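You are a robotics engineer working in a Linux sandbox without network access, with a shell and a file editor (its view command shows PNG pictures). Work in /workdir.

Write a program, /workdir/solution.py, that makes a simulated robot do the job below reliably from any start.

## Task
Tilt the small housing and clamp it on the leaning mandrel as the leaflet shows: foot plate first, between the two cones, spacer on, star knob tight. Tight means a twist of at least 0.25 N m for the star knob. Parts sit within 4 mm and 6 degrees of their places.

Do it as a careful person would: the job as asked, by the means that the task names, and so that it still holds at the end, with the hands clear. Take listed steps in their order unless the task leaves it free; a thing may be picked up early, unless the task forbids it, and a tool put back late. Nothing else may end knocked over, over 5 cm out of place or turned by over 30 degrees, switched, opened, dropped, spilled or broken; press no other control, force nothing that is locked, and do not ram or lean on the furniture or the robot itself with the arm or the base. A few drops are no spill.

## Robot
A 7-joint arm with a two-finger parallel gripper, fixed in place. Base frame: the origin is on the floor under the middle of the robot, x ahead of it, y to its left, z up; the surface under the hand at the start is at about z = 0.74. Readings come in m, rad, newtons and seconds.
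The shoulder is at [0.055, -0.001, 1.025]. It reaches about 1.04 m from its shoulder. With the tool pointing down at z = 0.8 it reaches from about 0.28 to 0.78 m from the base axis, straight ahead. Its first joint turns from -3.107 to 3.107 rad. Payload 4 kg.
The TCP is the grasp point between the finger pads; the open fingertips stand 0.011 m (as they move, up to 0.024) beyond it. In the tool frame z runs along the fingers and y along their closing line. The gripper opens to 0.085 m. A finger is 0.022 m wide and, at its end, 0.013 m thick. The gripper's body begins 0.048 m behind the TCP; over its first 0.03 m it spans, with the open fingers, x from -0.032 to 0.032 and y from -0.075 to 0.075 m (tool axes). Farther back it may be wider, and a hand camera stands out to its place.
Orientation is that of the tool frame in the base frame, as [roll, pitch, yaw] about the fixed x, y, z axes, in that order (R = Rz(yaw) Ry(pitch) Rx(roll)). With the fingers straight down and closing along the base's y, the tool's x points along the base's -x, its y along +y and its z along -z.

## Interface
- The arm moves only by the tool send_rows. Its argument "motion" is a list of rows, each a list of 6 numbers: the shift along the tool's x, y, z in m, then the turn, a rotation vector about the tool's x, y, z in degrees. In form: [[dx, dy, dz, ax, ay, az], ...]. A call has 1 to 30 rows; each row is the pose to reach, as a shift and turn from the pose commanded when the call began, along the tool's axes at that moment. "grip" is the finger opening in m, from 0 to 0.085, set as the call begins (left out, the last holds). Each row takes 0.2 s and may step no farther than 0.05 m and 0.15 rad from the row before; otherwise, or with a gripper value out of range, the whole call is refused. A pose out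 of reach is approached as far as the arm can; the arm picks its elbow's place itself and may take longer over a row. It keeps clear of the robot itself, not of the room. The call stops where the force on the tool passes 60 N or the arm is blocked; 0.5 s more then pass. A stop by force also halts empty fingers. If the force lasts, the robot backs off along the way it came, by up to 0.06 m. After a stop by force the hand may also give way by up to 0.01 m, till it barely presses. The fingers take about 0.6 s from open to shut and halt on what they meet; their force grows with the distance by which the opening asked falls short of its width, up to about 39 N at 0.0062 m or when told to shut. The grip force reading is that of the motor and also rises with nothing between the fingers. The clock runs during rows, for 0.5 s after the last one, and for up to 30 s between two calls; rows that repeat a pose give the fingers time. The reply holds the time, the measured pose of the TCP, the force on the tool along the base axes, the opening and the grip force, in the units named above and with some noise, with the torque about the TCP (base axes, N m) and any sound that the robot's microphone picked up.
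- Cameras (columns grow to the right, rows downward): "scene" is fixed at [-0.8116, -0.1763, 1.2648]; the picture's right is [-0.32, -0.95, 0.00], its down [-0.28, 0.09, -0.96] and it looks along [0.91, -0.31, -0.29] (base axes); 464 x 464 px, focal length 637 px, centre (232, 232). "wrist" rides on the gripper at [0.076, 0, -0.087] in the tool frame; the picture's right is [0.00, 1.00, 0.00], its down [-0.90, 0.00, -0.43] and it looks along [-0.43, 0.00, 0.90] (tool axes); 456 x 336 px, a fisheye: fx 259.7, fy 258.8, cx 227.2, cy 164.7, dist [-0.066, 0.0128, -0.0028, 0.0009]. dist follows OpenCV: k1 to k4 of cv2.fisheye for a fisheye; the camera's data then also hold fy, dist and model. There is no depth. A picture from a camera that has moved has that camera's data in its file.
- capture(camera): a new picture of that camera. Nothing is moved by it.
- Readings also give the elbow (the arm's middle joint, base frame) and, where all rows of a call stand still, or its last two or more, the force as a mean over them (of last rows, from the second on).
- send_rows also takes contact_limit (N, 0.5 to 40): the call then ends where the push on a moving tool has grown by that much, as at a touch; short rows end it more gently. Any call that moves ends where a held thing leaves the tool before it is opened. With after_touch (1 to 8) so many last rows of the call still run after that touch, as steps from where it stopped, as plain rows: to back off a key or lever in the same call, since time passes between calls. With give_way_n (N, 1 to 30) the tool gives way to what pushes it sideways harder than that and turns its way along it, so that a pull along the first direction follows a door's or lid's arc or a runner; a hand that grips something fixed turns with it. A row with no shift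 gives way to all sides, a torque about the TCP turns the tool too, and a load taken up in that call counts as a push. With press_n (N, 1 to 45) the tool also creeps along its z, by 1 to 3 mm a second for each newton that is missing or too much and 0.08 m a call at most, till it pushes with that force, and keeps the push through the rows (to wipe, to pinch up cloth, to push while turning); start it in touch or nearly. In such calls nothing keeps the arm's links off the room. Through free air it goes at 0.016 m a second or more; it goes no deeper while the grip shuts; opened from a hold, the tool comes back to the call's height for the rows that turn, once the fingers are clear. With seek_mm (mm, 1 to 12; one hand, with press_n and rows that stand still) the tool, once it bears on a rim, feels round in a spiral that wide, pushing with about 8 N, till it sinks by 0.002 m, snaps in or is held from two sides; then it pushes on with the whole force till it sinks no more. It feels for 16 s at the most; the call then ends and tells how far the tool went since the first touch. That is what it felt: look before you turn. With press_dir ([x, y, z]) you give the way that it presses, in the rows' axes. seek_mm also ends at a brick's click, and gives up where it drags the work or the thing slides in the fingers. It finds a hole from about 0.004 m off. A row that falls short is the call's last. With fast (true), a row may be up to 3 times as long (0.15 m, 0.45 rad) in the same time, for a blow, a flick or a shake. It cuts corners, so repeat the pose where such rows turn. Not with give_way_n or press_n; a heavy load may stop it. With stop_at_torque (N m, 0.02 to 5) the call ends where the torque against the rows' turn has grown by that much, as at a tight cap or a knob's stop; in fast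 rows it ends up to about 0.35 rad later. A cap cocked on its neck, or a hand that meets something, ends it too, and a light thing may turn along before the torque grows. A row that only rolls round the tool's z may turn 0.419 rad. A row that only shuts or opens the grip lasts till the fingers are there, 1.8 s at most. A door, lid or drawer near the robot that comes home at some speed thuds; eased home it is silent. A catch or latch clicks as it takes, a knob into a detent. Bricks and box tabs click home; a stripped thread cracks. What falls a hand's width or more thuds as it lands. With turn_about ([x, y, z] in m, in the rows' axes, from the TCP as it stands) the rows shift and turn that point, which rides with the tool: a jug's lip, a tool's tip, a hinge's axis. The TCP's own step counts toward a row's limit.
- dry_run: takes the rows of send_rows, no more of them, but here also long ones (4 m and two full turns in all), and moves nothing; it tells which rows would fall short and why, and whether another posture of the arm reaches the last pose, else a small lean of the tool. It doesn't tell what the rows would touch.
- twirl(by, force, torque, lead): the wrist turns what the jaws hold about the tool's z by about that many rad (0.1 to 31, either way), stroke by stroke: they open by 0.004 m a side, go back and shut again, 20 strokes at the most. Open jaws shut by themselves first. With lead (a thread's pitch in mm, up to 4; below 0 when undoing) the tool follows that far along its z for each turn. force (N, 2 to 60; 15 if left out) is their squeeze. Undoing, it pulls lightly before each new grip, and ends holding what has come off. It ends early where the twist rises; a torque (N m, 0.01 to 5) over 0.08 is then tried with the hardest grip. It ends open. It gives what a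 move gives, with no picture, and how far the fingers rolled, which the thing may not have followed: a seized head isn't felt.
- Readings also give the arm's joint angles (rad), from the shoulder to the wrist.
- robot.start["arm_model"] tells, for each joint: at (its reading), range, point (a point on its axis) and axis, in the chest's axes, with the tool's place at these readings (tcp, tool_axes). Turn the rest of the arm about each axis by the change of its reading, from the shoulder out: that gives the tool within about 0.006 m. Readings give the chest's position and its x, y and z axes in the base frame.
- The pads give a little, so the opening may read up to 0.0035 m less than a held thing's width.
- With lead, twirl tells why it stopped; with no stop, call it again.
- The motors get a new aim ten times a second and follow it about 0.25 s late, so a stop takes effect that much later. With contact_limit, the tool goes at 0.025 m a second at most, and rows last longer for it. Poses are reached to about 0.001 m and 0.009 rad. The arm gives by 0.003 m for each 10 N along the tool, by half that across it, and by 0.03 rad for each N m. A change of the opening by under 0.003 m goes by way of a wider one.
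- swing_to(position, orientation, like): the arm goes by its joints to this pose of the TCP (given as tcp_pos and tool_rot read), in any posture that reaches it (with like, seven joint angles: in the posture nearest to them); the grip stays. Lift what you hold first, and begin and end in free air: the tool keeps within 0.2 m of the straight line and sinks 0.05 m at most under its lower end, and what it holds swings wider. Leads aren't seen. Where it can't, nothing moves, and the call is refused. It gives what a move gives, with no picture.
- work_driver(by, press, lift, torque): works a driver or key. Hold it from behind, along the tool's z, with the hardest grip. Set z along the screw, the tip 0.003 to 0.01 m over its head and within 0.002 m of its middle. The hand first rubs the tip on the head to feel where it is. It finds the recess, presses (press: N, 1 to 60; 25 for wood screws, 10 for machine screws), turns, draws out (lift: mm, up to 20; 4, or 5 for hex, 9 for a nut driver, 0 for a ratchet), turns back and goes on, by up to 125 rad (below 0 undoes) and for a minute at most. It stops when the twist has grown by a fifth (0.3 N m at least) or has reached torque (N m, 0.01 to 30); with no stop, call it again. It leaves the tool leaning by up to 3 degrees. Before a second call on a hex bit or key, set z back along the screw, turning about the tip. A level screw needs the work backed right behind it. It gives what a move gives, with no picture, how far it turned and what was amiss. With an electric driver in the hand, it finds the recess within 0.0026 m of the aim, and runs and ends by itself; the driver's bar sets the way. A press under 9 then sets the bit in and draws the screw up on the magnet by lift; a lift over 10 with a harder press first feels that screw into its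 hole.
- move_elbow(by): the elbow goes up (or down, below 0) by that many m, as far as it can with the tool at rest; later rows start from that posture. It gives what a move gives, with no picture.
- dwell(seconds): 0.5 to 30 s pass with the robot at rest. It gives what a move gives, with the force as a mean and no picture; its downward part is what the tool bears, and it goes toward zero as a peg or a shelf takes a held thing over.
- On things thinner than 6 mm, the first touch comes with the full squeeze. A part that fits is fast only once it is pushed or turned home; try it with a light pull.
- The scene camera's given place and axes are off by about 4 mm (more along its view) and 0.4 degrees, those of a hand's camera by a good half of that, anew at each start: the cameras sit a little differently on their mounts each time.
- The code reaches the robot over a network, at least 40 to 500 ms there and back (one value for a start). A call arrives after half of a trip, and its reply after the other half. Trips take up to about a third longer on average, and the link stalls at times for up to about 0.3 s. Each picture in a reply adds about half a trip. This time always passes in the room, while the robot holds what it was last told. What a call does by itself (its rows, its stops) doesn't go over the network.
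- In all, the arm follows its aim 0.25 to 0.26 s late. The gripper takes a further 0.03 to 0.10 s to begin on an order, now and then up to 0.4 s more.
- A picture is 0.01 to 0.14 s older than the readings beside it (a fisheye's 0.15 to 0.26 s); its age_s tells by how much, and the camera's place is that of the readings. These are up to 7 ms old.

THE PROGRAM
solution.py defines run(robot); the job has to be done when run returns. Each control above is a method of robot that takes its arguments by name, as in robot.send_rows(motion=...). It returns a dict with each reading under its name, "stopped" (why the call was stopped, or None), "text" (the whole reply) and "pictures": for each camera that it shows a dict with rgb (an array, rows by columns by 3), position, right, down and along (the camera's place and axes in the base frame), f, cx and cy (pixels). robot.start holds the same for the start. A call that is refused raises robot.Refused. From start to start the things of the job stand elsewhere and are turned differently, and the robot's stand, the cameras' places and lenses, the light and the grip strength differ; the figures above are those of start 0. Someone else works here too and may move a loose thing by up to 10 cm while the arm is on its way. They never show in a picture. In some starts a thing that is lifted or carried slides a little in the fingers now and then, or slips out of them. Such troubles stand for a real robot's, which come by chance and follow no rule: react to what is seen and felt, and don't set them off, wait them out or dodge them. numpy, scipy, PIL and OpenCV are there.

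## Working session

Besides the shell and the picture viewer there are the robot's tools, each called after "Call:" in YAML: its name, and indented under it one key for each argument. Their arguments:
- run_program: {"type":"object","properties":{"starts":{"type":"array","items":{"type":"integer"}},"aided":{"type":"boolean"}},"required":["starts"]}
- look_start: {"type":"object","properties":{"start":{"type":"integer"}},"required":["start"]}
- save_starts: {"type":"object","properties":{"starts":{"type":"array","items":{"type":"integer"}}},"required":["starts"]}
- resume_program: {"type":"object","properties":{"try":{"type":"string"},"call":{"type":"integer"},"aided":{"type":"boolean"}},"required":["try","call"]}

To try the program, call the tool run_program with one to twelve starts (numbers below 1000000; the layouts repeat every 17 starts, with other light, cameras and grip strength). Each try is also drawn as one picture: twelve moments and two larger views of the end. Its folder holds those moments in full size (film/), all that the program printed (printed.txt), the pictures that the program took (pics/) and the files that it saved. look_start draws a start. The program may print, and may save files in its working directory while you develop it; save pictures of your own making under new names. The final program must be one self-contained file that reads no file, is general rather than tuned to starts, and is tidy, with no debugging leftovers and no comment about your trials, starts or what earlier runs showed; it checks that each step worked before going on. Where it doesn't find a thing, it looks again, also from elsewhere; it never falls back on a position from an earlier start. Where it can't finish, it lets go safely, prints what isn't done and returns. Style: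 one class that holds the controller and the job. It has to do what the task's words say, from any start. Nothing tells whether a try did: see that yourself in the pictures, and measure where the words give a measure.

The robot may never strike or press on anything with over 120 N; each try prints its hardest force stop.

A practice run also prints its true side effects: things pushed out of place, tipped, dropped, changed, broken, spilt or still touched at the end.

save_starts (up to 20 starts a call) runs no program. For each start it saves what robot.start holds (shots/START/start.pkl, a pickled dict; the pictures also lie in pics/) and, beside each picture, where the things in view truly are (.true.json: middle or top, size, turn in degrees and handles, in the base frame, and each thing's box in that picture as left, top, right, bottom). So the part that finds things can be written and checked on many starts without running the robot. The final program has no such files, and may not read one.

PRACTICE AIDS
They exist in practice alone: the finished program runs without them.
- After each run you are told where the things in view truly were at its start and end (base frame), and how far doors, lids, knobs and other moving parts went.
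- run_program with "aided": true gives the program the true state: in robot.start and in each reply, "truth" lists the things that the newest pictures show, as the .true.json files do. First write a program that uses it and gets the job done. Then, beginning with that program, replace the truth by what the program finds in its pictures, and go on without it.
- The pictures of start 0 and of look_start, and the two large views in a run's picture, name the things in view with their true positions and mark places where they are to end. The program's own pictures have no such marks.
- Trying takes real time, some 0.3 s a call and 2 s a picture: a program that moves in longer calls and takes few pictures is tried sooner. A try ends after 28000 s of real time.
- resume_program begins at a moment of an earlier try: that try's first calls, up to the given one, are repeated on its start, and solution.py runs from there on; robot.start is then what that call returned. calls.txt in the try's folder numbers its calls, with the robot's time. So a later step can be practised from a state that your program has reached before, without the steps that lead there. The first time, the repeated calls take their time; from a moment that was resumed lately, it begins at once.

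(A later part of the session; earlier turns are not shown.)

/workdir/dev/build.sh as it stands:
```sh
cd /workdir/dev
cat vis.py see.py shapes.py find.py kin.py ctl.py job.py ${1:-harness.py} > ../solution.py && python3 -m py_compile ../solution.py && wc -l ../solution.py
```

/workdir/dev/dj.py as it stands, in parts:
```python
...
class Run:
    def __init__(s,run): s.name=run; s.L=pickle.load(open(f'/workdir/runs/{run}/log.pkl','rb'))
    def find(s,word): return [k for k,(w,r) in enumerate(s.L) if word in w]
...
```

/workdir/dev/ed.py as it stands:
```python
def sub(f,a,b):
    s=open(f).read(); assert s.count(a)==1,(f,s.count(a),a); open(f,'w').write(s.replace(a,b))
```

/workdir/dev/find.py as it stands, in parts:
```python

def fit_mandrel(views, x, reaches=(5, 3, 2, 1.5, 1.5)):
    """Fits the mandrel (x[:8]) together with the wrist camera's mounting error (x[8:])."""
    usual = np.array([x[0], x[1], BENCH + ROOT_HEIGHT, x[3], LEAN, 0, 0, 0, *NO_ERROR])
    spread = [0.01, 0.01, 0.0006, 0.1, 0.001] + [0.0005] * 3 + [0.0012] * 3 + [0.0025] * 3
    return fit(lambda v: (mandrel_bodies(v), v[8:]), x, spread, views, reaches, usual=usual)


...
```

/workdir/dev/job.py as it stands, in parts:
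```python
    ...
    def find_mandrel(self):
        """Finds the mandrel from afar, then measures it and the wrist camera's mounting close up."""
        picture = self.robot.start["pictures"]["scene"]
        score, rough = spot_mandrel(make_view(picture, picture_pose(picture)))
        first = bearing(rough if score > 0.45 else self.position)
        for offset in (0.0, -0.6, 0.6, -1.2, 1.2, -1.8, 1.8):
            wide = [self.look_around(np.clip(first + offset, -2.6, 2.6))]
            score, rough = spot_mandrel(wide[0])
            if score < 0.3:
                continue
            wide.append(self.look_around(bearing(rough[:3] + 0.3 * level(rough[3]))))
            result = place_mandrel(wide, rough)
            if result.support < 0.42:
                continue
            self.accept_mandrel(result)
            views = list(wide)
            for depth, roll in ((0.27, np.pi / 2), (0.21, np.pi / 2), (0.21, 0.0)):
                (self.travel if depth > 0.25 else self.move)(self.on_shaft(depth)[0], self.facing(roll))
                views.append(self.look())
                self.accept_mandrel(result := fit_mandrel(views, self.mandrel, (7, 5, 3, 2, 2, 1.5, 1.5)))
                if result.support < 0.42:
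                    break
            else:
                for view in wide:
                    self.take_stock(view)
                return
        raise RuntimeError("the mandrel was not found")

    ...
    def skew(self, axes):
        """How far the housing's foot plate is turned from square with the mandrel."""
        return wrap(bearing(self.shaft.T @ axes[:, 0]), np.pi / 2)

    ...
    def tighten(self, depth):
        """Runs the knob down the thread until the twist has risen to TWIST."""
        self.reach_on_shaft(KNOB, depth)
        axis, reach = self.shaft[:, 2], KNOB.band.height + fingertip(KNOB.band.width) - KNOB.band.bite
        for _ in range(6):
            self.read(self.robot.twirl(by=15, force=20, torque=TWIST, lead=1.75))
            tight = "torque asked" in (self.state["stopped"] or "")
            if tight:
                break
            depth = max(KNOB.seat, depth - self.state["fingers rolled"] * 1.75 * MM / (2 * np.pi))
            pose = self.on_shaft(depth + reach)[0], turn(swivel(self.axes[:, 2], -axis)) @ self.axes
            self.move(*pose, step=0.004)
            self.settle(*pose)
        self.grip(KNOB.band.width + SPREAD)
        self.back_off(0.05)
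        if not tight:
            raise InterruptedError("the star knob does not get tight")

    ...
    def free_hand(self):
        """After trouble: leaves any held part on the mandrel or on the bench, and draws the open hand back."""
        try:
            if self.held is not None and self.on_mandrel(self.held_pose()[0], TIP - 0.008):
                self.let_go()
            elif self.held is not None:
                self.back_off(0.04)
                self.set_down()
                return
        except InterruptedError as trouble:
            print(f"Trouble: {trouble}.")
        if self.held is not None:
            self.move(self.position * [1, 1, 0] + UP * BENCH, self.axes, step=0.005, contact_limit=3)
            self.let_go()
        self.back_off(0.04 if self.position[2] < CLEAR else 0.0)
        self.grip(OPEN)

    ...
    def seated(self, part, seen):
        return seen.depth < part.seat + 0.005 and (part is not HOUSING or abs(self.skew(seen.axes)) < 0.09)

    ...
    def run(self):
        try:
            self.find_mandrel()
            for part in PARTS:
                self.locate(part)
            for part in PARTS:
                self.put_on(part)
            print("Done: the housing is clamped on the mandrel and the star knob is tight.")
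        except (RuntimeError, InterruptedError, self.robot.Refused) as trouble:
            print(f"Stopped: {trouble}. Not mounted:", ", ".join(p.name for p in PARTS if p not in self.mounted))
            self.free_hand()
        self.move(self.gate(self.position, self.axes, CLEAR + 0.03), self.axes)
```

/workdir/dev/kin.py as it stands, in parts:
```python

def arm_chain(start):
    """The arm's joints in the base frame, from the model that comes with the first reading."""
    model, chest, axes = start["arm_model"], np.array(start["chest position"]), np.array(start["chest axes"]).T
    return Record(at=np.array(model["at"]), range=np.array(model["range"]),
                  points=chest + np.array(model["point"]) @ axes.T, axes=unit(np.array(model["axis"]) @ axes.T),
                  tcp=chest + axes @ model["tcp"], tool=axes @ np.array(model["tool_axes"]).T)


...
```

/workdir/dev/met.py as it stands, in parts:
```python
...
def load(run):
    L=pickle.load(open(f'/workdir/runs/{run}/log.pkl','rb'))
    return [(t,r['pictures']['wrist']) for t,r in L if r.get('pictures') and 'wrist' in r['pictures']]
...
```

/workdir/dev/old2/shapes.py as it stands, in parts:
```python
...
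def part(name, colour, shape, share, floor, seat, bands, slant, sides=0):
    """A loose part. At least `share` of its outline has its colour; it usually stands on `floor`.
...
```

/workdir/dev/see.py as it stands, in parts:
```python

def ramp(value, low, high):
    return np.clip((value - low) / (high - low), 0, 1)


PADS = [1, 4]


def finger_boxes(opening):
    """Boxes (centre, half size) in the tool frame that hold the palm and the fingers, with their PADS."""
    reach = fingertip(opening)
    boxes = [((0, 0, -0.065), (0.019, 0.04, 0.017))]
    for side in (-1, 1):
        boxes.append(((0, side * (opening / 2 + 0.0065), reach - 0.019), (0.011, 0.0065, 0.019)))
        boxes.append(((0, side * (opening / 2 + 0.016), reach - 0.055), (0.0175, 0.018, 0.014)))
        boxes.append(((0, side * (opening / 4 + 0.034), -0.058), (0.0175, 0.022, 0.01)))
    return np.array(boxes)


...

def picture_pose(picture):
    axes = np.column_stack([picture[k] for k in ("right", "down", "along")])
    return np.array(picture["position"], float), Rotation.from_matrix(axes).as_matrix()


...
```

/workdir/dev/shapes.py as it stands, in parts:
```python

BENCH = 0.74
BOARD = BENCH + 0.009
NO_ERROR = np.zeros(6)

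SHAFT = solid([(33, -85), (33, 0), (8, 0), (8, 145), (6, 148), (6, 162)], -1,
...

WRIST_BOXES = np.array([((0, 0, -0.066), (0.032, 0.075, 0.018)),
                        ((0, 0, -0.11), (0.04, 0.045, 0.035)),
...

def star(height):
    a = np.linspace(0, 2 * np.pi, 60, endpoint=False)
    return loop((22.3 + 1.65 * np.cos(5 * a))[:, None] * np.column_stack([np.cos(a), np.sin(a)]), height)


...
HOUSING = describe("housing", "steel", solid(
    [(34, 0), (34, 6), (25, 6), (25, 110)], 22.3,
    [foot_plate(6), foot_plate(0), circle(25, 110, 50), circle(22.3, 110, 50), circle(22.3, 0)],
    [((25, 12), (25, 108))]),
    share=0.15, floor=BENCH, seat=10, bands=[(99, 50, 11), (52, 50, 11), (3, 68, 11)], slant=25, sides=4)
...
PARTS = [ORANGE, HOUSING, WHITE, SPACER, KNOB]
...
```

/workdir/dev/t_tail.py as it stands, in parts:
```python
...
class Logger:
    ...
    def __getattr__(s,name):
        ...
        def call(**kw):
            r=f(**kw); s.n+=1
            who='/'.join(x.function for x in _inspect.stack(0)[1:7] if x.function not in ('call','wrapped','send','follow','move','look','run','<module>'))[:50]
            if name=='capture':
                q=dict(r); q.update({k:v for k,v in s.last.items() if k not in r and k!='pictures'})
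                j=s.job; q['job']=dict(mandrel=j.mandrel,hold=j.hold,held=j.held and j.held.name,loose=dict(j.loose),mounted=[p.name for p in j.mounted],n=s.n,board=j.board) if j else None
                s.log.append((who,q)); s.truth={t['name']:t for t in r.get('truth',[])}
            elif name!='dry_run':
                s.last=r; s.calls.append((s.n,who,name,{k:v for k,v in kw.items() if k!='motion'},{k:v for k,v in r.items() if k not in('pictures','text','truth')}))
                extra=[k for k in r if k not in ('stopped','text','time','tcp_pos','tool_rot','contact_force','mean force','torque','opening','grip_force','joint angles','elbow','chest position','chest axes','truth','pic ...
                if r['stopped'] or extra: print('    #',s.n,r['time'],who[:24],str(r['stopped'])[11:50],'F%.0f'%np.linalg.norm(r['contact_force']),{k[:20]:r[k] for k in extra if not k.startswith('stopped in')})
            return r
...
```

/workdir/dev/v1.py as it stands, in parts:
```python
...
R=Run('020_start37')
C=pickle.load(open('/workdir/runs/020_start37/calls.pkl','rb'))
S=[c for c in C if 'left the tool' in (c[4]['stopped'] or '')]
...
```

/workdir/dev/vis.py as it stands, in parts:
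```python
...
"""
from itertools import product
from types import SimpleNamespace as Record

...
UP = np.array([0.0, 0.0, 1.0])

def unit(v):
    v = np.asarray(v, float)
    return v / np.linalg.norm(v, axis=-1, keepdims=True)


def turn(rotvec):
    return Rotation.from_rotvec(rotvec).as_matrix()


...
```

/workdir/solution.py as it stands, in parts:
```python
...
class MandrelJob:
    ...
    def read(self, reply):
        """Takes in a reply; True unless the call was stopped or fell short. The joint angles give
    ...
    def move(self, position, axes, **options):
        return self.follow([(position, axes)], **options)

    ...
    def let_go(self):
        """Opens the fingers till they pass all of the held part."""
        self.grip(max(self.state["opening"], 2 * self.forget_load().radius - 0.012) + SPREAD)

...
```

Call:
run_program:
  starts: [2,9,15]
  aided: true

```text
start 2: the program ran to its end; ended at 235 s after 96 calls; force stops 0; side effects: none; picture: runs/021_start2/film.png
truly, at the start (base frame, m): orange cone middle [0.301, 0.25, 0.776], turned -37.0 degrees; small housing middle [0.181, 0.615, 0.795], turned 125.0 degrees; white cone middle [0.367, 0.201, 0.766], turned -37.0 degrees; brass spacer middle [0.438, 0.149, 0.757], turned -37.0 degrees; star knob middle [0.551, 0.202, 0.754], turned -133.0 degrees; peg board middle [0.369, 0.199, 0.757], turned -37.0 degrees
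truly, at the end (base frame, m): orange cone middle [0.301, 0.25, 0.776], turned -37.0 degrees; small housing middle [0.146, 0.597, 0.795], turned 128.0 degrees; white cone middle [0.367, 0.201, 0.766], turned -37.0 degrees; brass spacer middle [0.438, 0.149, 0.757], turned -37.0 degrees; star knob middle [0.557, 0.297, 0.754], turned -134.0 degrees; peg board middle [0.369, 0.199, 0.757], turned -37.0 degrees; leaflet middle [0.673, 0.643, 0.873], turned -33.0 degrees
16 t27  NUDGE star knob (array([574.5, 140.6, 765. ]), array([552. , 194.1, 765. ]), array([-0.31,  0.84, -0.45]))
NUDGE moved star knob [-17.  38.   0.] 1.0
36 t75  NUDGE housing (array([236.4, 641.3, 771.1]), array([186.8, 611.2, 771.1]), array([-0.37,  0.11, -0.92]))
NUDGE moved housing [-34. -20.   0.] 1.0
57 t130  NUDGE star knob (array([563.9, 181.6, 765. ]), array([535.1, 231.9, 765. ]), array([-0.37,  0.81, -0.45]))
NUDGE moved star knob [-21.  37.   0.] 1.0
77 t195  NUDGE star knob (array([474. , 256.5, 768.8]), array([525.6, 282.9, 768.8]), array([ 0.,  0., -1.]))
NUDGE moved star knob [44. 18. -1.] 0.9968111502467099
cpu 31

start 9: the program ran to its end; ended at 208 s after 87 calls; force stops 0; side effects: none; picture: runs/021_start9/film.png
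truly, at the start (base frame, m): orange cone middle [0.475, 0.261, 0.776], turned -50.0 degrees; small housing middle [0.246, 0.398, 0.795], turned 12.0 degrees; white cone middle [0.527, 0.198, 0.766], turned -50.0 degrees; brass spacer middle [0.564, 0.147, 0.757], turned -21.0 degrees; star knob middle [0.585, 0.385, 0.754], turned -49.0 degrees
truly, at the end (base frame, m): orange cone middle [0.475, 0.261, 0.776], turned -50.0 degrees; small housing middle [0.236, 0.431, 0.795], turned 10.0 degrees; white cone middle [0.527, 0.198, 0.766], turned -50.0 degrees; brass spacer middle [0.564, 0.147, 0.757], turned -21.0 degrees; star knob middle [0.492, 0.389, 0.754], turned -22.0 degrees; leaflet middle [0.662, 0.544, 0.873], turned -41.0 degrees; peg board middle [0.529, 0.195, 0.757], turned -50.0 degrees
16 t27  NUDGE star knob (array([621.9, 349. , 769.2]), array([568.1, 370.9, 769.2]), array([ 0.15,  0.7 , -0.7 ]))
NUDGE moved star knob [-46.  20.   0.] 1.0
36 t73  NUDGE housing (array([270.6, 334.9, 771.1]), array([247.7, 388.2, 771.1]), array([-0.09,  0.38, -0.92]))
NUDGE moved housing [-8. 34.  0.] 1.0
56 t120  NUDGE star knob None
Trouble there is no room to take the star knob
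NUDGE moved star knob [-1. -1.  0.] 1.0
68 t162  NUDGE star knob (array([583. , 405.1, 768.8]), array([525.2, 400.4, 768.8]), array([ 0.,  0., -1.]))
NUDGE moved star knob [-47. -14.   0.] 1.0
cpu 26

start 15: the program ran to its end; ended at 281 s after 99 calls; force stops 0; side effects: none; picture: runs/021_start15/film.png
truly, at the start (base frame, m): orange cone middle [0.435, 0.202, 0.776], turned -46.0 degrees; small housing middle [0.212, 0.41, 0.795], turned -95.0 degrees; white cone middle [0.492, 0.143, 0.766], turned -46.0 degrees; brass spacer middle [0.553, 0.08, 0.757], turned -46.0 degrees; star knob middle [0.648, 0.377, 0.754], turned -33.0 degrees; peg board middle [0.494, 0.141, 0.757], turned -46.0 degrees
truly, at the end (base frame, m): orange cone middle [0.435, 0.202, 0.776], turned -46.0 degrees; small housing middle [0.195, 0.458, 0.795], turned -96.0 degrees; white cone middle [0.492, 0.143, 0.766], turned -46.0 degrees; brass spacer middle [0.553, 0.08, 0.757], turned -46.0 degrees; star knob middle [0.594, 0.376, 0.754], turned -40.0 degrees; peg board middle [0.494, 0.141, 0.757], turned -46.0 degrees; leaflet middle [0.643, 0.689, 0.873], turned -53.0 degrees; work gloves middle [1.059, 0.321, 0.753], turned -37.0 degrees
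16 t33  NUDGE star knob (array([661.2, 338.8, 765. ]), array([618.2, 377.7, 765. ]), array([ 0.77,  0.45, -0.45]))
NUDGE moved star knob [11. 30.  0.] 1.0
37 t94  NUDGE housing (array([210.2, 348.4, 771.1]), array([215.8, 406.1, 771.1]), array([-0.12,  0.37, -0.92]))
NUDGE moved housing [-19.  47.   0.] 1.0
57 t148  NUDGE star knob (array([696.7, 381.4, 769.2]), array([640.5, 395.7, 769.2]), array([ 0.16,  0.7 , -0.7 ]))
NUDGE moved star knob [-47.  15.   0.] 1.0
78 t218  NUDGE star knob (array([628.1, 461.6, 771.1]), array([594.1, 414.6, 771.1]), array([ 0.38, -0.07, -0.92]))
NUDGE moved star knob [-18. -47.   0.] 1.0
cpu 29
```

```bash
cd /workdir/dev; cat > e4.py <<'E'
from ed import sub
bar=lambda t:'# '+'-'*70+' '+t+'\n'
sub('vis.py','from itertools import product\n','from contextlib import suppress\nfrom itertools import product\n')
sub('vis.py','\n\ndef unit(v):','\n\n'+bar('geometry and edge fitting')+'\ndef unit(v):')
sub('vis.py','def ramp(value','def ramp(value') if 'def ramp(value' in open('vis.py').read() else None
s=open('see.py').read()
r='''def ramp(value, low, high):
    return np.clip((value - low) / (high - low), 0, 1)
'''
assert r in s
s=s.replace(r+'\n\nPADS = [1, 4]\n\n\n',bar('pictures')+'\n')
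a=s.index('def finger_boxes'); b=s.index('def picture_pose'); fingers=s[a:b]
open('see.py','w').write(s[:a]+s[b:])
sub('vis.py','def turn(rotvec):\n    return Rotation.from_rotvec(rotvec).as_matrix()',r+'\n\ndef turn(vector):\n    return Rotation.from_rotvec(vector).as_matrix()')
sub('shapes.py','\n\nBENCH = 0.74\n','\n\n'+bar('shapes of the hand, the mandrel and the parts')+'\nBENCH = 0.74\n')
sub('shapes.py','WRIST_BOXES = ','PADS = [1, 4]\nWRIST_BOXES = ')
sub('shapes.py','def star(height):',fingers+'def star(height):')
sub('find.py','def fit_mandrel(',bar('finding the mandrel and the parts')+'\ndef fit_mandrel(')
sub('kin.py','def arm_chain(',bar('kinematics and clearance')+'\ndef arm_chain(')
sub('job.py','''        if self.held is not None:
            self.move(self.position * [1, 1, 0] + UP * BENCH, self.axes, step=0.005, contact_limit=3)
            self.let_go()
''','''        if self.held is not None:
            with suppress(InterruptedError):
                self.move(self.position * [1, 1, 0] + UP * BENCH, self.axes, step=0.005, contact_limit=3)
                self.let_go()
''')
sub('job.py','''            print(f"Stopped: {trouble}. Not mounted:", ", ".join(p.name for p in PARTS if p not in self.mounted))''',
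'''            missing = ", ".join(part.name for part in PARTS if part not in self.mounted)
            print(f"Stopped: {trouble}. Not fixed in place: {missing}.")''')
E
python3 e4.py && sh build.sh final_tail.py && python3 lint.py; sed -n 1,40p ../solution.py; grep -n '^# ---\|^class\|^[A-Z_]* = ' ../solution.py; sh build.sh
```

```text
1565 ../solution.py
unused function __init__
"""Clamps the small housing on the leaning mandrel as the leaflet shows: orange cone, housing with its
foot plate first, white cone, spacer, star knob.

Things are found by their colour and measured by fitting their outlines to the edges in the wrist
camera's pictures. Each part is seen to sit in its place before the next is fetched. A part that has
been moved or has fallen is looked for, stood up if need be, and taken again.
"""
from contextlib import suppress
from itertools import product
from types import SimpleNamespace as Record

import cv2
import numpy as np
from scipy.spatial.transform import Rotation

MM = 1e-3
UP = np.array([0.0, 0.0, 1.0])


# ---------------------------------------------------------------------- geometry and edge fitting

def unit(v):
    v = np.asarray(v, float)
    return v / np.linalg.norm(v, axis=-1, keepdims=True)


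def ramp(value, low, high):
    return np.clip((value - low) / (high - low), 0, 1)


def turn(vector):
    return Rotation.from_rotvec(vector).as_matrix()


def rotvec(matrix):
    return Rotation.from_matrix(matrix).as_rotvec()


def level(angle):
    return np.array([np.cos(angle), np.sin(angle), 0.0])
16:MM = 1e-3
17:UP = np.array([0.0, 0.0, 1.0])
20:# ---------------------------------------------------------------------- geometry and edge fitting
196:# ---------------------------------------------------------------------- pictures
368:# ---------------------------------------------------------------------- shapes of the hand, the mandrel and the parts
370:BENCH = 0.74
371:BOARD = BENCH + 0.009
372:NO_ERROR = np.zeros(6)
374:SHAFT = solid([(33, -85), (33, 0), (8, 0), (8, 145), (6, 148), (6, 162)], -1,
377:FOOT = solid([(71, 0), (71, 12), (50, 12), (50, 80)], -1, [circle(71, 2, 70), circle(71, 12, 70)], [])
378:PEG = solid([(8, 0), (8, 26)], -1, [circle(7, 26, 24)], [])
379:PEG_PLACES = (-0.085, 0.0, 0.085)
380:BOARD_HALF = np.array([0.13, 0.045])
381:TIP = 0.162
382:LEAN = np.radians(40)
383:ROOT_HEIGHT = 0.1035
393:PADS = [1, 4]
394:WRIST_BOXES = np.array([((0, 0, -0.066), (0.032, 0.075, 0.018)),
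441:ORANGE = describe("orange cone", "orange", solid(
446:HOUSING = describe("housing", "steel", solid(
451:WHITE = describe("white cone", "white", solid(
456:SPACER = describe("spacer", "brass", solid(
461:KNOB = describe("star knob", "black", solid(
466:PARTS = [ORANGE, HOUSING, WHITE, SPACER, KNOB]
474:# ---------------------------------------------------------------------- finding the mandrel and the parts
617:# ---------------------------------------------------------------------- kinematics and clearance
760:OPEN = 0.085
761:SPREAD = 0.016
762:CLEAR = BENCH + 0.29
763:HOVER = BENCH + 0.15
764:NUDGE = 0.05
765:TWIST = 0.5
768:class MandrelJob:
1631 ../solution.py
```

Call:
run_program:
  starts: [100,101,102,103,104,105,106,107,108,109,110,111]

```text
start 100: the program ran to its end; ended at 551 s after 213 calls; force stops 0; side effects: none; picture: runs/022_start100/film.png
truly, at the start (base frame, m): orange cone middle [0.435, 0.202, 0.776], turned -46.0 degrees; small housing middle [0.212, 0.41, 0.795], turned -95.0 degrees; white cone middle [0.492, 0.143, 0.766], turned -46.0 degrees; brass spacer middle [0.553, 0.08, 0.757], turned -46.0 degrees; star knob middle [0.648, 0.377, 0.754], turned -33.0 degrees; peg board middle [0.494, 0.141, 0.757], turned -46.0 degrees
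truly, at the end (base frame, m): orange cone middle [0.338, 0.454, 0.862], turned 47.0 degrees; small housing middle [0.345, 0.425, 0.886], turned -161.0 degrees; white cone middle [0.355, 0.389, 0.919], turned 34.0 degrees; brass spacer middle [0.36, 0.37, 0.935], turned 79.0 degrees; star knob middle [0.364, 0.354, 0.949], turned 161.0 degrees; peg board middle [0.494, 0.14, 0.757], turned -46.0 degrees
Trouble: the spacer slipped out of the fingers.
Done: the housing is clamped on the mandrel and the star knob is tight.
cpu 13

start 101: the program ran to its end; ended at 713 s after 295 calls; force stops 0; side effects: none; picture: runs/022_start101/film.png
truly, at the start (base frame, m): orange cone middle [0.544, 0.184, 0.776], turned -38.0 degrees; small housing middle [0.257, 0.528, 0.795], turned 138.0 degrees; white cone middle [0.609, 0.134, 0.766], turned -38.0 degrees; brass spacer middle [0.679, 0.08, 0.757], turned -38.0 degrees; star knob middle [0.673, 0.232, 0.754], turned 61.0 degrees
truly, at the end (base frame, m): orange cone middle [0.479, 0.454, 0.862], turned 59.0 degrees; small housing middle [0.487, 0.425, 0.886], turned 107.0 degrees; white cone middle [0.496, 0.388, 0.918], turned 48.0 degrees; brass spacer middle [0.501, 0.37, 0.935], turned -54.0 degrees; star knob middle [0.506, 0.354, 0.949], turned 136.0 degrees; leaflet middle [0.726, 0.554, 0.873], turned -63.0 degrees; peg board middle [0.611, 0.131, 0.757], turned -37.0 degrees
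Trouble: the white cone slipped out of the fingers.
Trouble: the spacer slipped out of the fingers.
Trouble: the spacer slipped out of the fingers.
Done: the housing is clamped on the mandrel and the star knob is tight.
cpu 21

start 102: the program ran to its end; ended at 806 s after 303 calls; force stops 0; side effects: none; picture: runs/022_start102/film.png
truly, at the start (base frame, m): orange cone middle [0.168, -0.47, 0.776], turned 175.0 degrees; small housing middle [0.298, -0.504, 0.795], turned -84.0 degrees; white cone middle [0.086, -0.463, 0.766], turned 175.0 degrees; brass spacer middle [0.024, -0.474, 0.757], turned -38.0 degrees; star knob middle [0.111, -0.715, 0.754], turned 48.0 degrees; peg board middle [0.083, -0.463, 0.757], turned 175.0 degrees
truly, at the end (base frame, m): orange cone middle [0.382, -0.61, 0.862], turned -158.0 degrees; small housing middle [0.356, -0.595, 0.886], turned 59.0 degrees; white cone middle [0.323, -0.576, 0.918], turned 27.0 degrees; brass spacer middle [0.307, -0.567, 0.935], turned -18.0 degrees; star knob middle [0.292, -0.558, 0.949], turned 48.0 degrees; peg board middle [0.084, -0.461, 0.757], turned 175.0 degrees
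Trouble: the white cone slipped out of the fingers.
Trouble: the white cone slipped out of the fingers.
Done: the housing is clamped on the mandrel and the star knob is tight.
cpu 26

start 103: the program ran to its end; ended at 540 s after 186 calls; force stops 0; side effects: none; picture: runs/022_start103/film.png
truly, at the start (base frame, m): orange cone middle [0.519, 0.293, 0.776], turned -68.0 degrees; small housing middle [0.337, 0.383, 0.795], turned -149.0 degrees; white cone middle [0.55, 0.216, 0.766], turned -68.0 degrees; brass spacer middle [0.582, 0.135, 0.757], turned -68.0 degrees; star knob middle [0.638, 0.386, 0.754], turned -64.0 degrees; peg board middle [0.551, 0.214, 0.757], turned -68.0 degrees
truly, at the end (base frame, m): orange cone middle [0.373, 0.56, 0.862], turned -43.0 degrees; small housing middle [0.381, 0.531, 0.886], turned -166.0 degrees; white cone middle [0.39, 0.495, 0.918], turned 19.0 degrees; brass spacer middle [0.395, 0.476, 0.934], turned 22.0 degrees; star knob middle [0.4, 0.46, 0.949], turned -5.0 degrees; leaflet middle [0.657, 0.662, 0.873], turned -57.0 degrees
Done: the housing is clamped on the mandrel and the star knob is tight.
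cpu 11

start 104: the program ran to its end; ended at 620 s after 223 calls; force stops 0; side effects: none; picture: runs/022_start104/film.png
truly, at the start (base frame, m): orange cone middle [0.301, 0.25, 0.776], turned -37.0 degrees; small housing middle [0.181, 0.615, 0.795], turned 125.0 degrees; white cone middle [0.367, 0.201, 0.766], turned -37.0 degrees; brass spacer middle [0.438, 0.149, 0.757], turned -37.0 degrees; star knob middle [0.551, 0.202, 0.754], turned -133.0 degrees; peg board middle [0.369, 0.199, 0.757], turned -37.0 degrees
truly, at the end (base frame, m): orange cone middle [0.338, 0.454, 0.862], turned 56.0 degrees; small housing middle [0.345, 0.425, 0.886], turned 106.0 degrees; white cone middle [0.355, 0.389, 0.918], turned 28.0 degrees; brass spacer middle [0.36, 0.37, 0.934], turned 43.0 degrees; star knob middle [0.364, 0.354, 0.949], turned -97.0 degrees; peg board middle [0.369, 0.2, 0.757], turned -37.0 degrees
Done: the housing is clamped on the mandrel and the star knob is tight.
cpu 32

start 105: the program ran to its end; ended at 490 s after 192 calls; force stops 0; side effects: none; picture: runs/022_start105/film.png
truly, at the start (base frame, m): orange cone middle [0.551, 0.233, 0.776], turned -60.0 degrees; small housing middle [0.371, 0.354, 0.795], turned -41.0 degrees; white cone middle [0.592, 0.162, 0.766], turned -60.0 degrees; brass spacer middle [0.637, 0.086, 0.757], turned -60.0 degrees; star knob middle [0.751, 0.23, 0.754], turned 107.0 degrees
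truly, at the end (base frame, m): orange cone middle [0.444, 0.418, 0.862], turned 48.0 degrees; small housing middle [0.451, 0.39, 0.886], turned -75.0 degrees; white cone middle [0.461, 0.353, 0.918], turned 25.0 degrees; brass spacer middle [0.466, 0.335, 0.934], turned 47.0 degrees; star knob middle [0.47, 0.319, 0.949], turned 171.0 degrees; peg board middle [0.594, 0.159, 0.757], turned -60.0 degrees
Done: the housing is clamped on the mandrel and the star knob is tight.
cpu 12

start 106: the program ran to its end; ended at 540 s after 189 calls; force stops 0; side effects: none; picture: runs/022_start106/film.png
truly, at the start (base frame, m): orange cone middle [0.409, 0.201, 0.776], turned -53.0 degrees; small housing middle [0.133, 0.533, 0.795], turned -15.0 degrees; white cone middle [0.458, 0.136, 0.766], turned -53.0 degrees; brass spacer middle [0.529, 0.079, 0.757], turned -106.0 degrees; star knob middle [0.579, 0.328, 0.754], turned 10.0 degrees; peg board middle [0.46, 0.133, 0.757], turned -53.0 degrees
truly, at the end (base frame, m): orange cone middle [0.337, 0.454, 0.862], turned 59.0 degrees; small housing middle [0.345, 0.425, 0.886], turned -74.0 degrees; white cone middle [0.355, 0.389, 0.918], turned 29.0 degrees; brass spacer middle [0.36, 0.37, 0.935], turned -18.0 degrees; star knob middle [0.364, 0.354, 0.949], turned 41.0 degrees; leaflet middle [0.66, 0.519, 0.873], turned -50.0 degrees; peg board middle [0.46, 0.133, 0.757], turned -53.0 degrees
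Done: the housing is clamped on the mandrel and the star knob is tight.
cpu 11

start 107: the program ran to its end; ended at 538 s after 200 calls; force stops 0; side effects: none; picture: runs/022_start107/film.png
truly, at the start (base frame, m): orange cone middle [0.436, 0.29, 0.776], turned -38.0 degrees; small housing middle [0.277, 0.461, 0.795], turned 74.0 degrees; white cone middle [0.5, 0.239, 0.766], turned -38.0 degrees; brass spacer middle [0.569, 0.185, 0.757], turned -38.0 degrees; star knob middle [0.668, 0.221, 0.754], turned -44.0 degrees; peg board middle [0.503, 0.238, 0.757], turned -38.0 degrees
truly, at the end (base frame, m): orange cone middle [0.444, 0.489, 0.862], turned 59.0 degrees; small housing middle [0.452, 0.461, 0.886], turned 15.0 degrees; white cone middle [0.461, 0.424, 0.918], turned 28.0 degrees; brass spacer middle [0.466, 0.406, 0.935], turned 28.0 degrees; star knob middle [0.47, 0.39, 0.949], turned 16.0 degrees; peg board middle [0.502, 0.237, 0.757], turned -38.0 degrees; leaflet middle [0.744, 0.561, 0.873], turned -53.0 degrees
Done: the housing is clamped on the mandrel and the star knob is tight.
cpu 12

start 108: the program ran to its end; ended at 583 s after 213 calls; force stops 0; side effects: none; picture: runs/022_start108/film.png
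truly, at the start (base frame, m): orange cone middle [0.405, 0.296, 0.776], turned -32.0 degrees; small housing middle [0.198, 0.49, 0.795], turned 110.0 degrees; white cone middle [0.474, 0.253, 0.766], turned -32.0 degrees; brass spacer middle [0.549, 0.207, 0.757], turned -32.0 degrees; star knob middle [0.601, 0.366, 0.754], turned 12.0 degrees
truly, at the end (base frame, m): orange cone middle [0.408, 0.524, 0.862], turned 39.0 degrees; small housing middle [0.416, 0.496, 0.886], turned 15.0 degrees; white cone middle [0.426, 0.459, 0.918], turned 34.0 degrees; brass spacer middle [0.431, 0.441, 0.935], turned 47.0 degrees; star knob middle [0.435, 0.425, 0.949], turned 44.0 degrees; peg board middle [0.477, 0.251, 0.757], turned -32.0 degrees
Done: the housing is clamped on the mandrel and the star knob is tight.
cpu 14

start 109: the program ran to its end; ended at 534 s after 194 calls; force stops 0; side effects: none; picture: runs/022_start109/film.png
truly, at the start (base frame, m): orange cone middle [0.327, 0.323, 0.776], turned -51.0 degrees; small housing middle [0.142, 0.618, 0.795], turned -15.0 degrees; white cone middle [0.379, 0.26, 0.766], turned -51.0 degrees; brass spacer middle [0.434, 0.191, 0.757], turned -51.0 degrees; star knob middle [0.487, 0.304, 0.754], turned -100.0 degrees
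truly, at the end (base frame, m): orange cone middle [0.303, 0.56, 0.862], turned -27.0 degrees; small housing middle [0.31, 0.531, 0.886], turned -75.0 degrees; white cone middle [0.32, 0.494, 0.918], turned 22.0 degrees; brass spacer middle [0.325, 0.476, 0.934], turned 31.0 degrees; star knob middle [0.329, 0.46, 0.949], turned -48.0 degrees; leaflet middle [0.538, 0.685, 0.873], turned -53.0 degrees; peg board middle [0.38, 0.257, 0.757], turned -51.0 degrees
Done: the housing is clamped on the mandrel and the star knob is tight.
cpu 12

start 110: the program ran to its end; ended at 665 s after 275 calls; force stops 0; side effects: none; picture: runs/022_start110/film.png
truly, at the start (base frame, m): orange cone middle [0.439, 0.299, 0.776], turned -60.0 degrees; small housing middle [0.169, 0.675, 0.795], turned 19.0 degrees; white cone middle [0.48, 0.228, 0.766], turned -60.0 degrees; brass spacer middle [0.527, 0.18, 0.757], turned 71.0 degrees; star knob middle [0.688, 0.316, 0.754], turned -76.0 degrees; peg board middle [0.482, 0.225, 0.757], turned -60.0 degrees
truly, at the end (base frame, m): orange cone middle [0.373, 0.489, 0.862], turned 59.0 degrees; small housing middle [0.381, 0.461, 0.886], turned -68.0 degrees; white cone middle [0.39, 0.424, 0.918], turned 36.0 degrees; brass spacer middle [0.395, 0.405, 0.934], turned 106.0 degrees; star knob middle [0.4, 0.39, 0.949], turned -16.0 degrees; peg board middle [0.482, 0.225, 0.757], turned -60.0 degrees
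Trouble: the housing slipped out of the fingers.
Trouble: the housing slipped out of the fingers.
Trouble: the spacer slipped out of the fingers.
Done: the housing is clamped on the mandrel and the star knob is tight.
cpu 46

start 111: the program ran to its end; ended at 537 s after 199 calls; force stops 0; side effects: none; picture: runs/022_start111/film.png
truly, at the start (base frame, m): orange cone middle [0.475, 0.261, 0.776], turned -50.0 degrees; small housing middle [0.246, 0.398, 0.795], turned 12.0 degrees; white cone middle [0.527, 0.198, 0.766], turned -50.0 degrees; brass spacer middle [0.564, 0.147, 0.757], turned -21.0 degrees; star knob middle [0.585, 0.385, 0.754], turned -49.0 degrees
truly, at the end (base frame, m): orange cone middle [0.373, 0.489, 0.862], turned 40.0 degrees; small housing middle [0.381, 0.461, 0.886], turned -79.0 degrees; white cone middle [0.39, 0.424, 0.918], turned 58.0 degrees; brass spacer middle [0.395, 0.405, 0.934], turned 139.0 degrees; star knob middle [0.4, 0.39, 0.949], turned 26.0 degrees; leaflet middle [0.662, 0.544, 0.873], turned -41.0 degrees; peg board middle [0.528, 0.195, 0.757], turned -50.0 degrees
Done: the housing is clamped on the mandrel and the star knob is tight.
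cpu 12
```

```bash
cd /workdir/dev; cat > v3.py <<'E'
from dj import *
import glob,re
for d in sorted(glob.glob('/workdir/runs/'+sys.argv[1]+'_*')):
    C=pickle.load(open(d+'/calls.pkl','rb')); T=[c for c in C if c[2]=='twirl']
    seats=[re.sub(r'.*SEAT (\w)\w* ?[a-z]* ([-\d.]+|None)( merit ([\d.]+) skew (-?\d+))?.*',lambda m:m[1]+m[2]+('/%s°'%m[5] if m[1]=='h' else ''),l.strip()) for l in open(d+'/full.txt') if 'SEAT' in l]
    F=max(np.linalg.norm(c[4]['contact_force']) for c in C)
    print(d[-8:],' '.join(seats),'| rolled',[round(c[4]['fingers rolled']) for c in T],'Fmax %.0f'%F, T and (T[-1][4]['stopped'] or '')[:110])
E
python3 v3.py 022
```

```text
start100 o1.3 h12.6/5° w100.2 s133.4 s159.6 s150.5 | rolled [15, 15, 8] Fmax 9 the twist at the wrist rose to the torque asked for
start101 o0.9 h12.0/1° w100.4 s134.0 s159.5 s150.2 | rolled [15, 15, 4] Fmax 12 the twist at the wrist rose to the torque asked for
start102 o3.7 h12.6/-5° h13.6/-1° w101.1 s135.5 s160.0 s149.8 | rolled [15, 15, 6, 0] Fmax 17 the twist at the wrist rose to the torque asked for
start103 o2.4 h12.5/-2° w100.5 s133.7 s158.9 s149.7 | rolled [15, 15, 4] Fmax 9 the twist at the wrist rose to the torque asked for
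start104 o2.9 h13.5/0° w100.4 s134.7 s159.0 s150.5 | rolled [15, 15, 4] Fmax 9 the twist at the wrist rose to the torque asked for
start105 o1.4 h10.8/1° w98.7 s133.7 s158.4 s148.6 | rolled [15, 15, 4] Fmax 7 the twist at the wrist rose to the torque asked for
start106 o1.8 h11.7/1° w99.9 s133.5 s158.6 s148.7 | rolled [15, 15, 4] Fmax 8 the twist at the wrist rose to the torque asked for
start107 o2.6 h11.6/-1° w100.3 s135.4 s159.7 s150.5 | rolled [15, 15, 4] Fmax 6 the twist at the wrist rose to the torque asked for
start108 o1.0 h10.7/0° w99.9 s133.0 s158.5 s149.1 | rolled [15, 15, 4] Fmax 9 the twist at the wrist rose to the torque asked for
start109 o2.4 h11.9/1° w100.4 s134.3 s160.6 s149.8 | rolled [15, 15, 4] Fmax 5 the twist at the wrist rose to the torque asked for
start110 o2.3 h11.6/3° w100.5 s134.1 s160.2 s150.4 | rolled [15, 15, 4] Fmax 9 the twist at the wrist rose to the torque asked for
start111 o2.1 h11.7/-2° w100.6 s133.6 s159.5 s149.8 | rolled [15, 15, 4] Fmax 13 the twist at the wrist rose to the torque asked for
```

View /workdir/runs/022_start110/film.png

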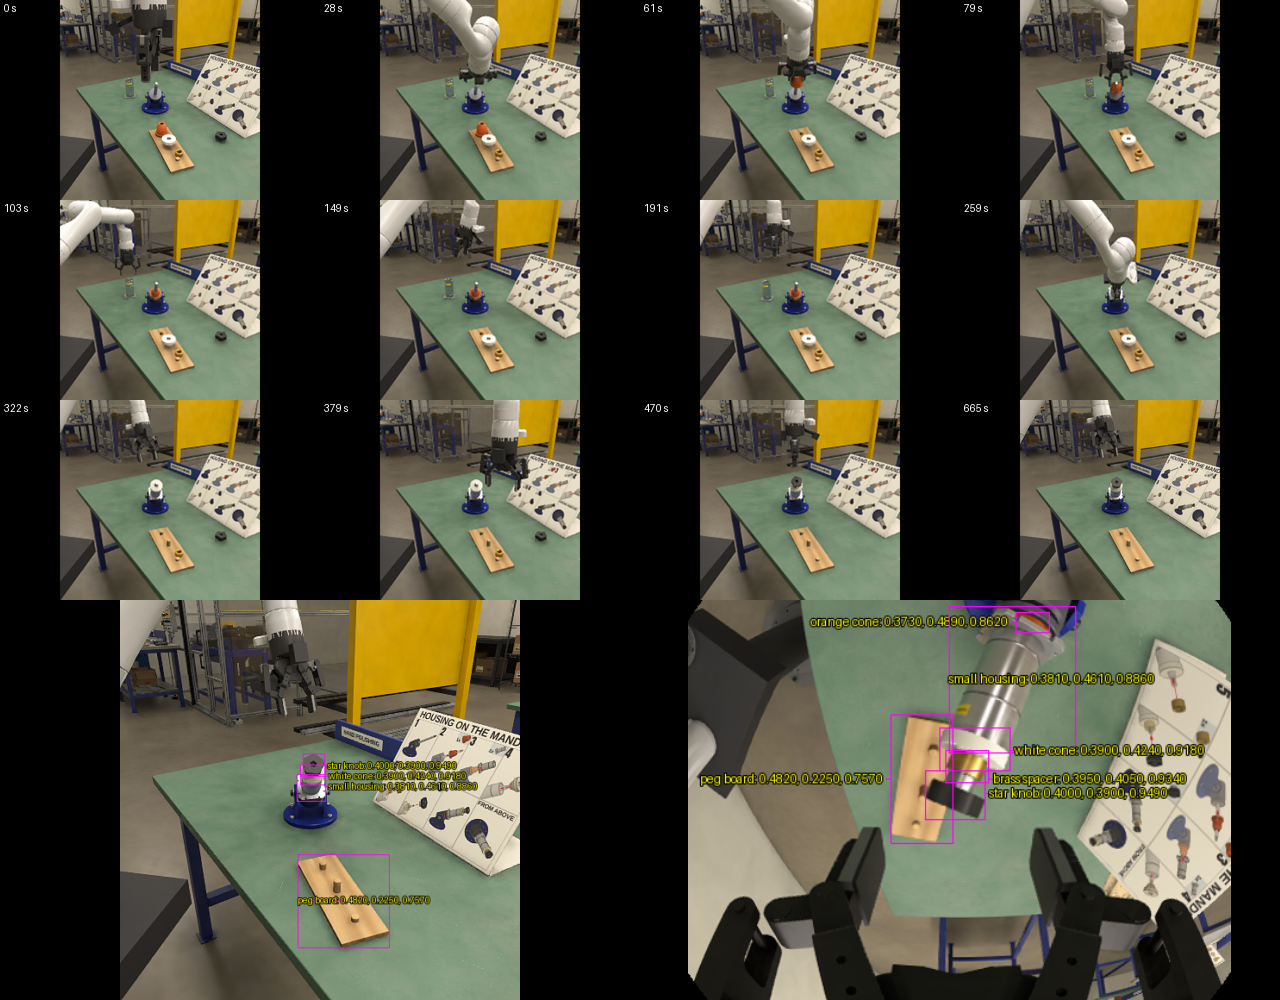

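```bash
cd /workdir/dev; cat > v4.py <<'E'
from dj import *
import glob,collections
S=collections.Counter()
for d in sorted(glob.glob('/workdir/runs/022_*')):
    C=pickle.load(open(d+'/calls.pkl','rb'))
    for c in C:
        for k,v in c[4].items():
            if 'sound' in k or 'hear' in k: S[(d[-3:],c[1][:22],str(v)[:40])]+=1
        if c[2]=='twirl' and d[-3:] in('102','100'): print(d[-3:],c[0],{k:v for k,v in c[4].items() if k in ('stopped','fingers rolled','torque','contact_force','strokes','opening') or k not in C[3][4]})
for k,v in S.items(): print(k,v)
E
python3 v4.py; cat ../runs/022_start102/full.txt | cut -c1-170 | tail -32
```

```text
100 201 {'stopped': None, 'contact_force': [0.1, 0.4, 0.4], 'torque': [0.0, 0.03, 0.0], 'opening': 0.068, 'fingers rolled': 14.992, 'strokes': 6}
100 203 {'stopped': None, 'contact_force': [0.1, -0.7, 0.0], 'torque': [0.0, -0.04, 0.03], 'opening': 0.068, 'fingers rolled': 14.992, 'strokes': 6}
100 205 {'stopped': 'the twist at the wrist rose to the torque asked for', 'contact_force': [-0.2, -0.8, 0.9], 'torque': [-0.02, 0.0, 0.01], 'opening': 0.068, 'fingers rolled': 8.029, 'strokes': 5}
102 288 {'stopped': None, 'contact_force': [0.1, -0.4, 0.1], 'torque': [0.01, 0.0, 0.02], 'opening': 0.0698, 'fingers rolled': 14.992, 'strokes': 6}
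102 290 {'stopped': None, 'contact_force': [0.2, -0.5, -0.5], 'torque': [0.0, -0.01, 0.0], 'opening': 0.0698, 'fingers rolled': 14.835, 'strokes': 6}
102 292 {'stopped': None, 'contact_force': [-1.0, 0.3, -0.2], 'torque': [0.02, -0.01, 0.0], 'opening': 0.0691, 'fingers rolled': 6.213, 'strokes': 7}
102 295 {'stopped': 'the twist at the wrist rose to the torque asked for', 'contact_force': [0.2, 0.3, 0.3], 'torque': [0.01, -0.01, -0.01], 'opening': 0.0691, 'fingers rolled': 0.017, 'strokes': 2}
('100', 'carry/put_on', 'thud') 1
('101', 'carry/put_on', 'thud') 3
('102', 'carry/put_on', 'thud') 1
175 t350  set [-0.7  1.2  0.   0.9  0.5  1.7  0.7]
187 t378  examine white cone True tilt 0  None
187 t378  plan white cone [ 320.  -461.2  768. ] tilt 0 band 28 slant 0 lean 0 cost 0.08
194 t394  plan white cone [ 320.3 -460.2  768.2] tilt 0 band 28 slant 0 lean -0 cost -0.09
200 t404  take True 0.0553 20.6 [-0.3  0.3 38.7]
203 t410  hold [ 0.1 -0.8 38.5] moved [ 0.6 -1.1 -0.2] [ 0.1 -0.4 -0. ] 
209 t419  push 137.0 True 136.2 F [-2.   1.2 -0.7] q [-1.1  0.   0.9]
210 t422  push 97.0 True 100.1 F [-4.3  4.3  5. ] q [-1.   0.1  0.9]
216 t434 SEAT white cone 101.1 merit 0.74 skew -0 None
216 t434  plan spacer [  24.2 -472.9  758.4] tilt 0 band 10 slant -0 lean -0 cost 0.06
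221 t443  plan spacer [  26.2 -473.1  758.3] tilt 0 band 10 slant 0 lean 0 cost -0.08
227 t452  take True 0.0294 20.6 [-1.2  0.2 26.3]
230 t459  hold [-1.7 -0.8 27.1] moved [-0.2 -1.   0.8] [ 0.  -1.6 -0. ] 
    # 236 468.1 push/slide_on row 9: the force on the tool changed by F3 {}
237 t469  push 142.0 True 142.3 F [-1.8  2.9 -1.1] q [-0.6 -1.1  2. ]
238 t471  push 131.0 True 133.6 F [-1.7  3.6  4. ] q [-0.6 -1.1  2. ]
244 t482 SEAT spacer 135.5 merit 0.77 skew 0 None
244 t482  plan star knob [ 108.4 -717.7  760.4] tilt 0 band 21 slant 6 lean 6 cost 0.16
249 t493  plan star knob [ 112.4 -715.7  760.8] tilt 0 band 21 slant 6 lean 6 cost 0.01
259 t507  take True 0.0482 20.4 [-1.9  0.8 29.6]
262 t514  hold [-1.4 -0.8 30.6] moved [ 0.  -1.6  1. ] [ 0.1  1.3 -0.3] 
    # 266 520.4 start_thread/put_on row 4: the force on the tool changed by F1 {}
    # 268 539.0 seek/start_thread/put_on  F17 {'the tool went since ': [-0.0001, 0.0008, -0.001]}
268 t539  seek 160.1
281 t571 SEAT star knob 160.0 merit 0.72 skew 24 None
    # 288 646.1 tighten/put_on/_run_code  F0 {'fingers rolled': 14.992}
    # 290 709.5 tighten/put_on/_run_code  F1 {'fingers rolled': 14.835}
    # 292 773.6 tighten/put_on/_run_code  F1 {'fingers rolled': 6.213}
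    # 295 787.9 tighten/put_on/_run_code t the wrist rose to the torque asked fo F0 {'fingers rolled': 0.017}
302 t804 SEAT star knob 149.8 merit 0.69 skew -40 None
Done: the housing is clamped on the mandrel and the star knob is tight.
cpu 26
```

```bash
cd /workdir/dev; python3 - <<'E'
from ed import sub
sub('job.py','seen.depth < part.seat + 0.005 and (part is not HOUSING or abs(self.skew(seen.axes)) < 0.09)','seen.depth < part.seat + 0.006 and (part is not HOUSING or abs(self.skew(seen.axes)) < 0.075)')
E
sh build.sh
```

```text
1631 ../solution.py
```

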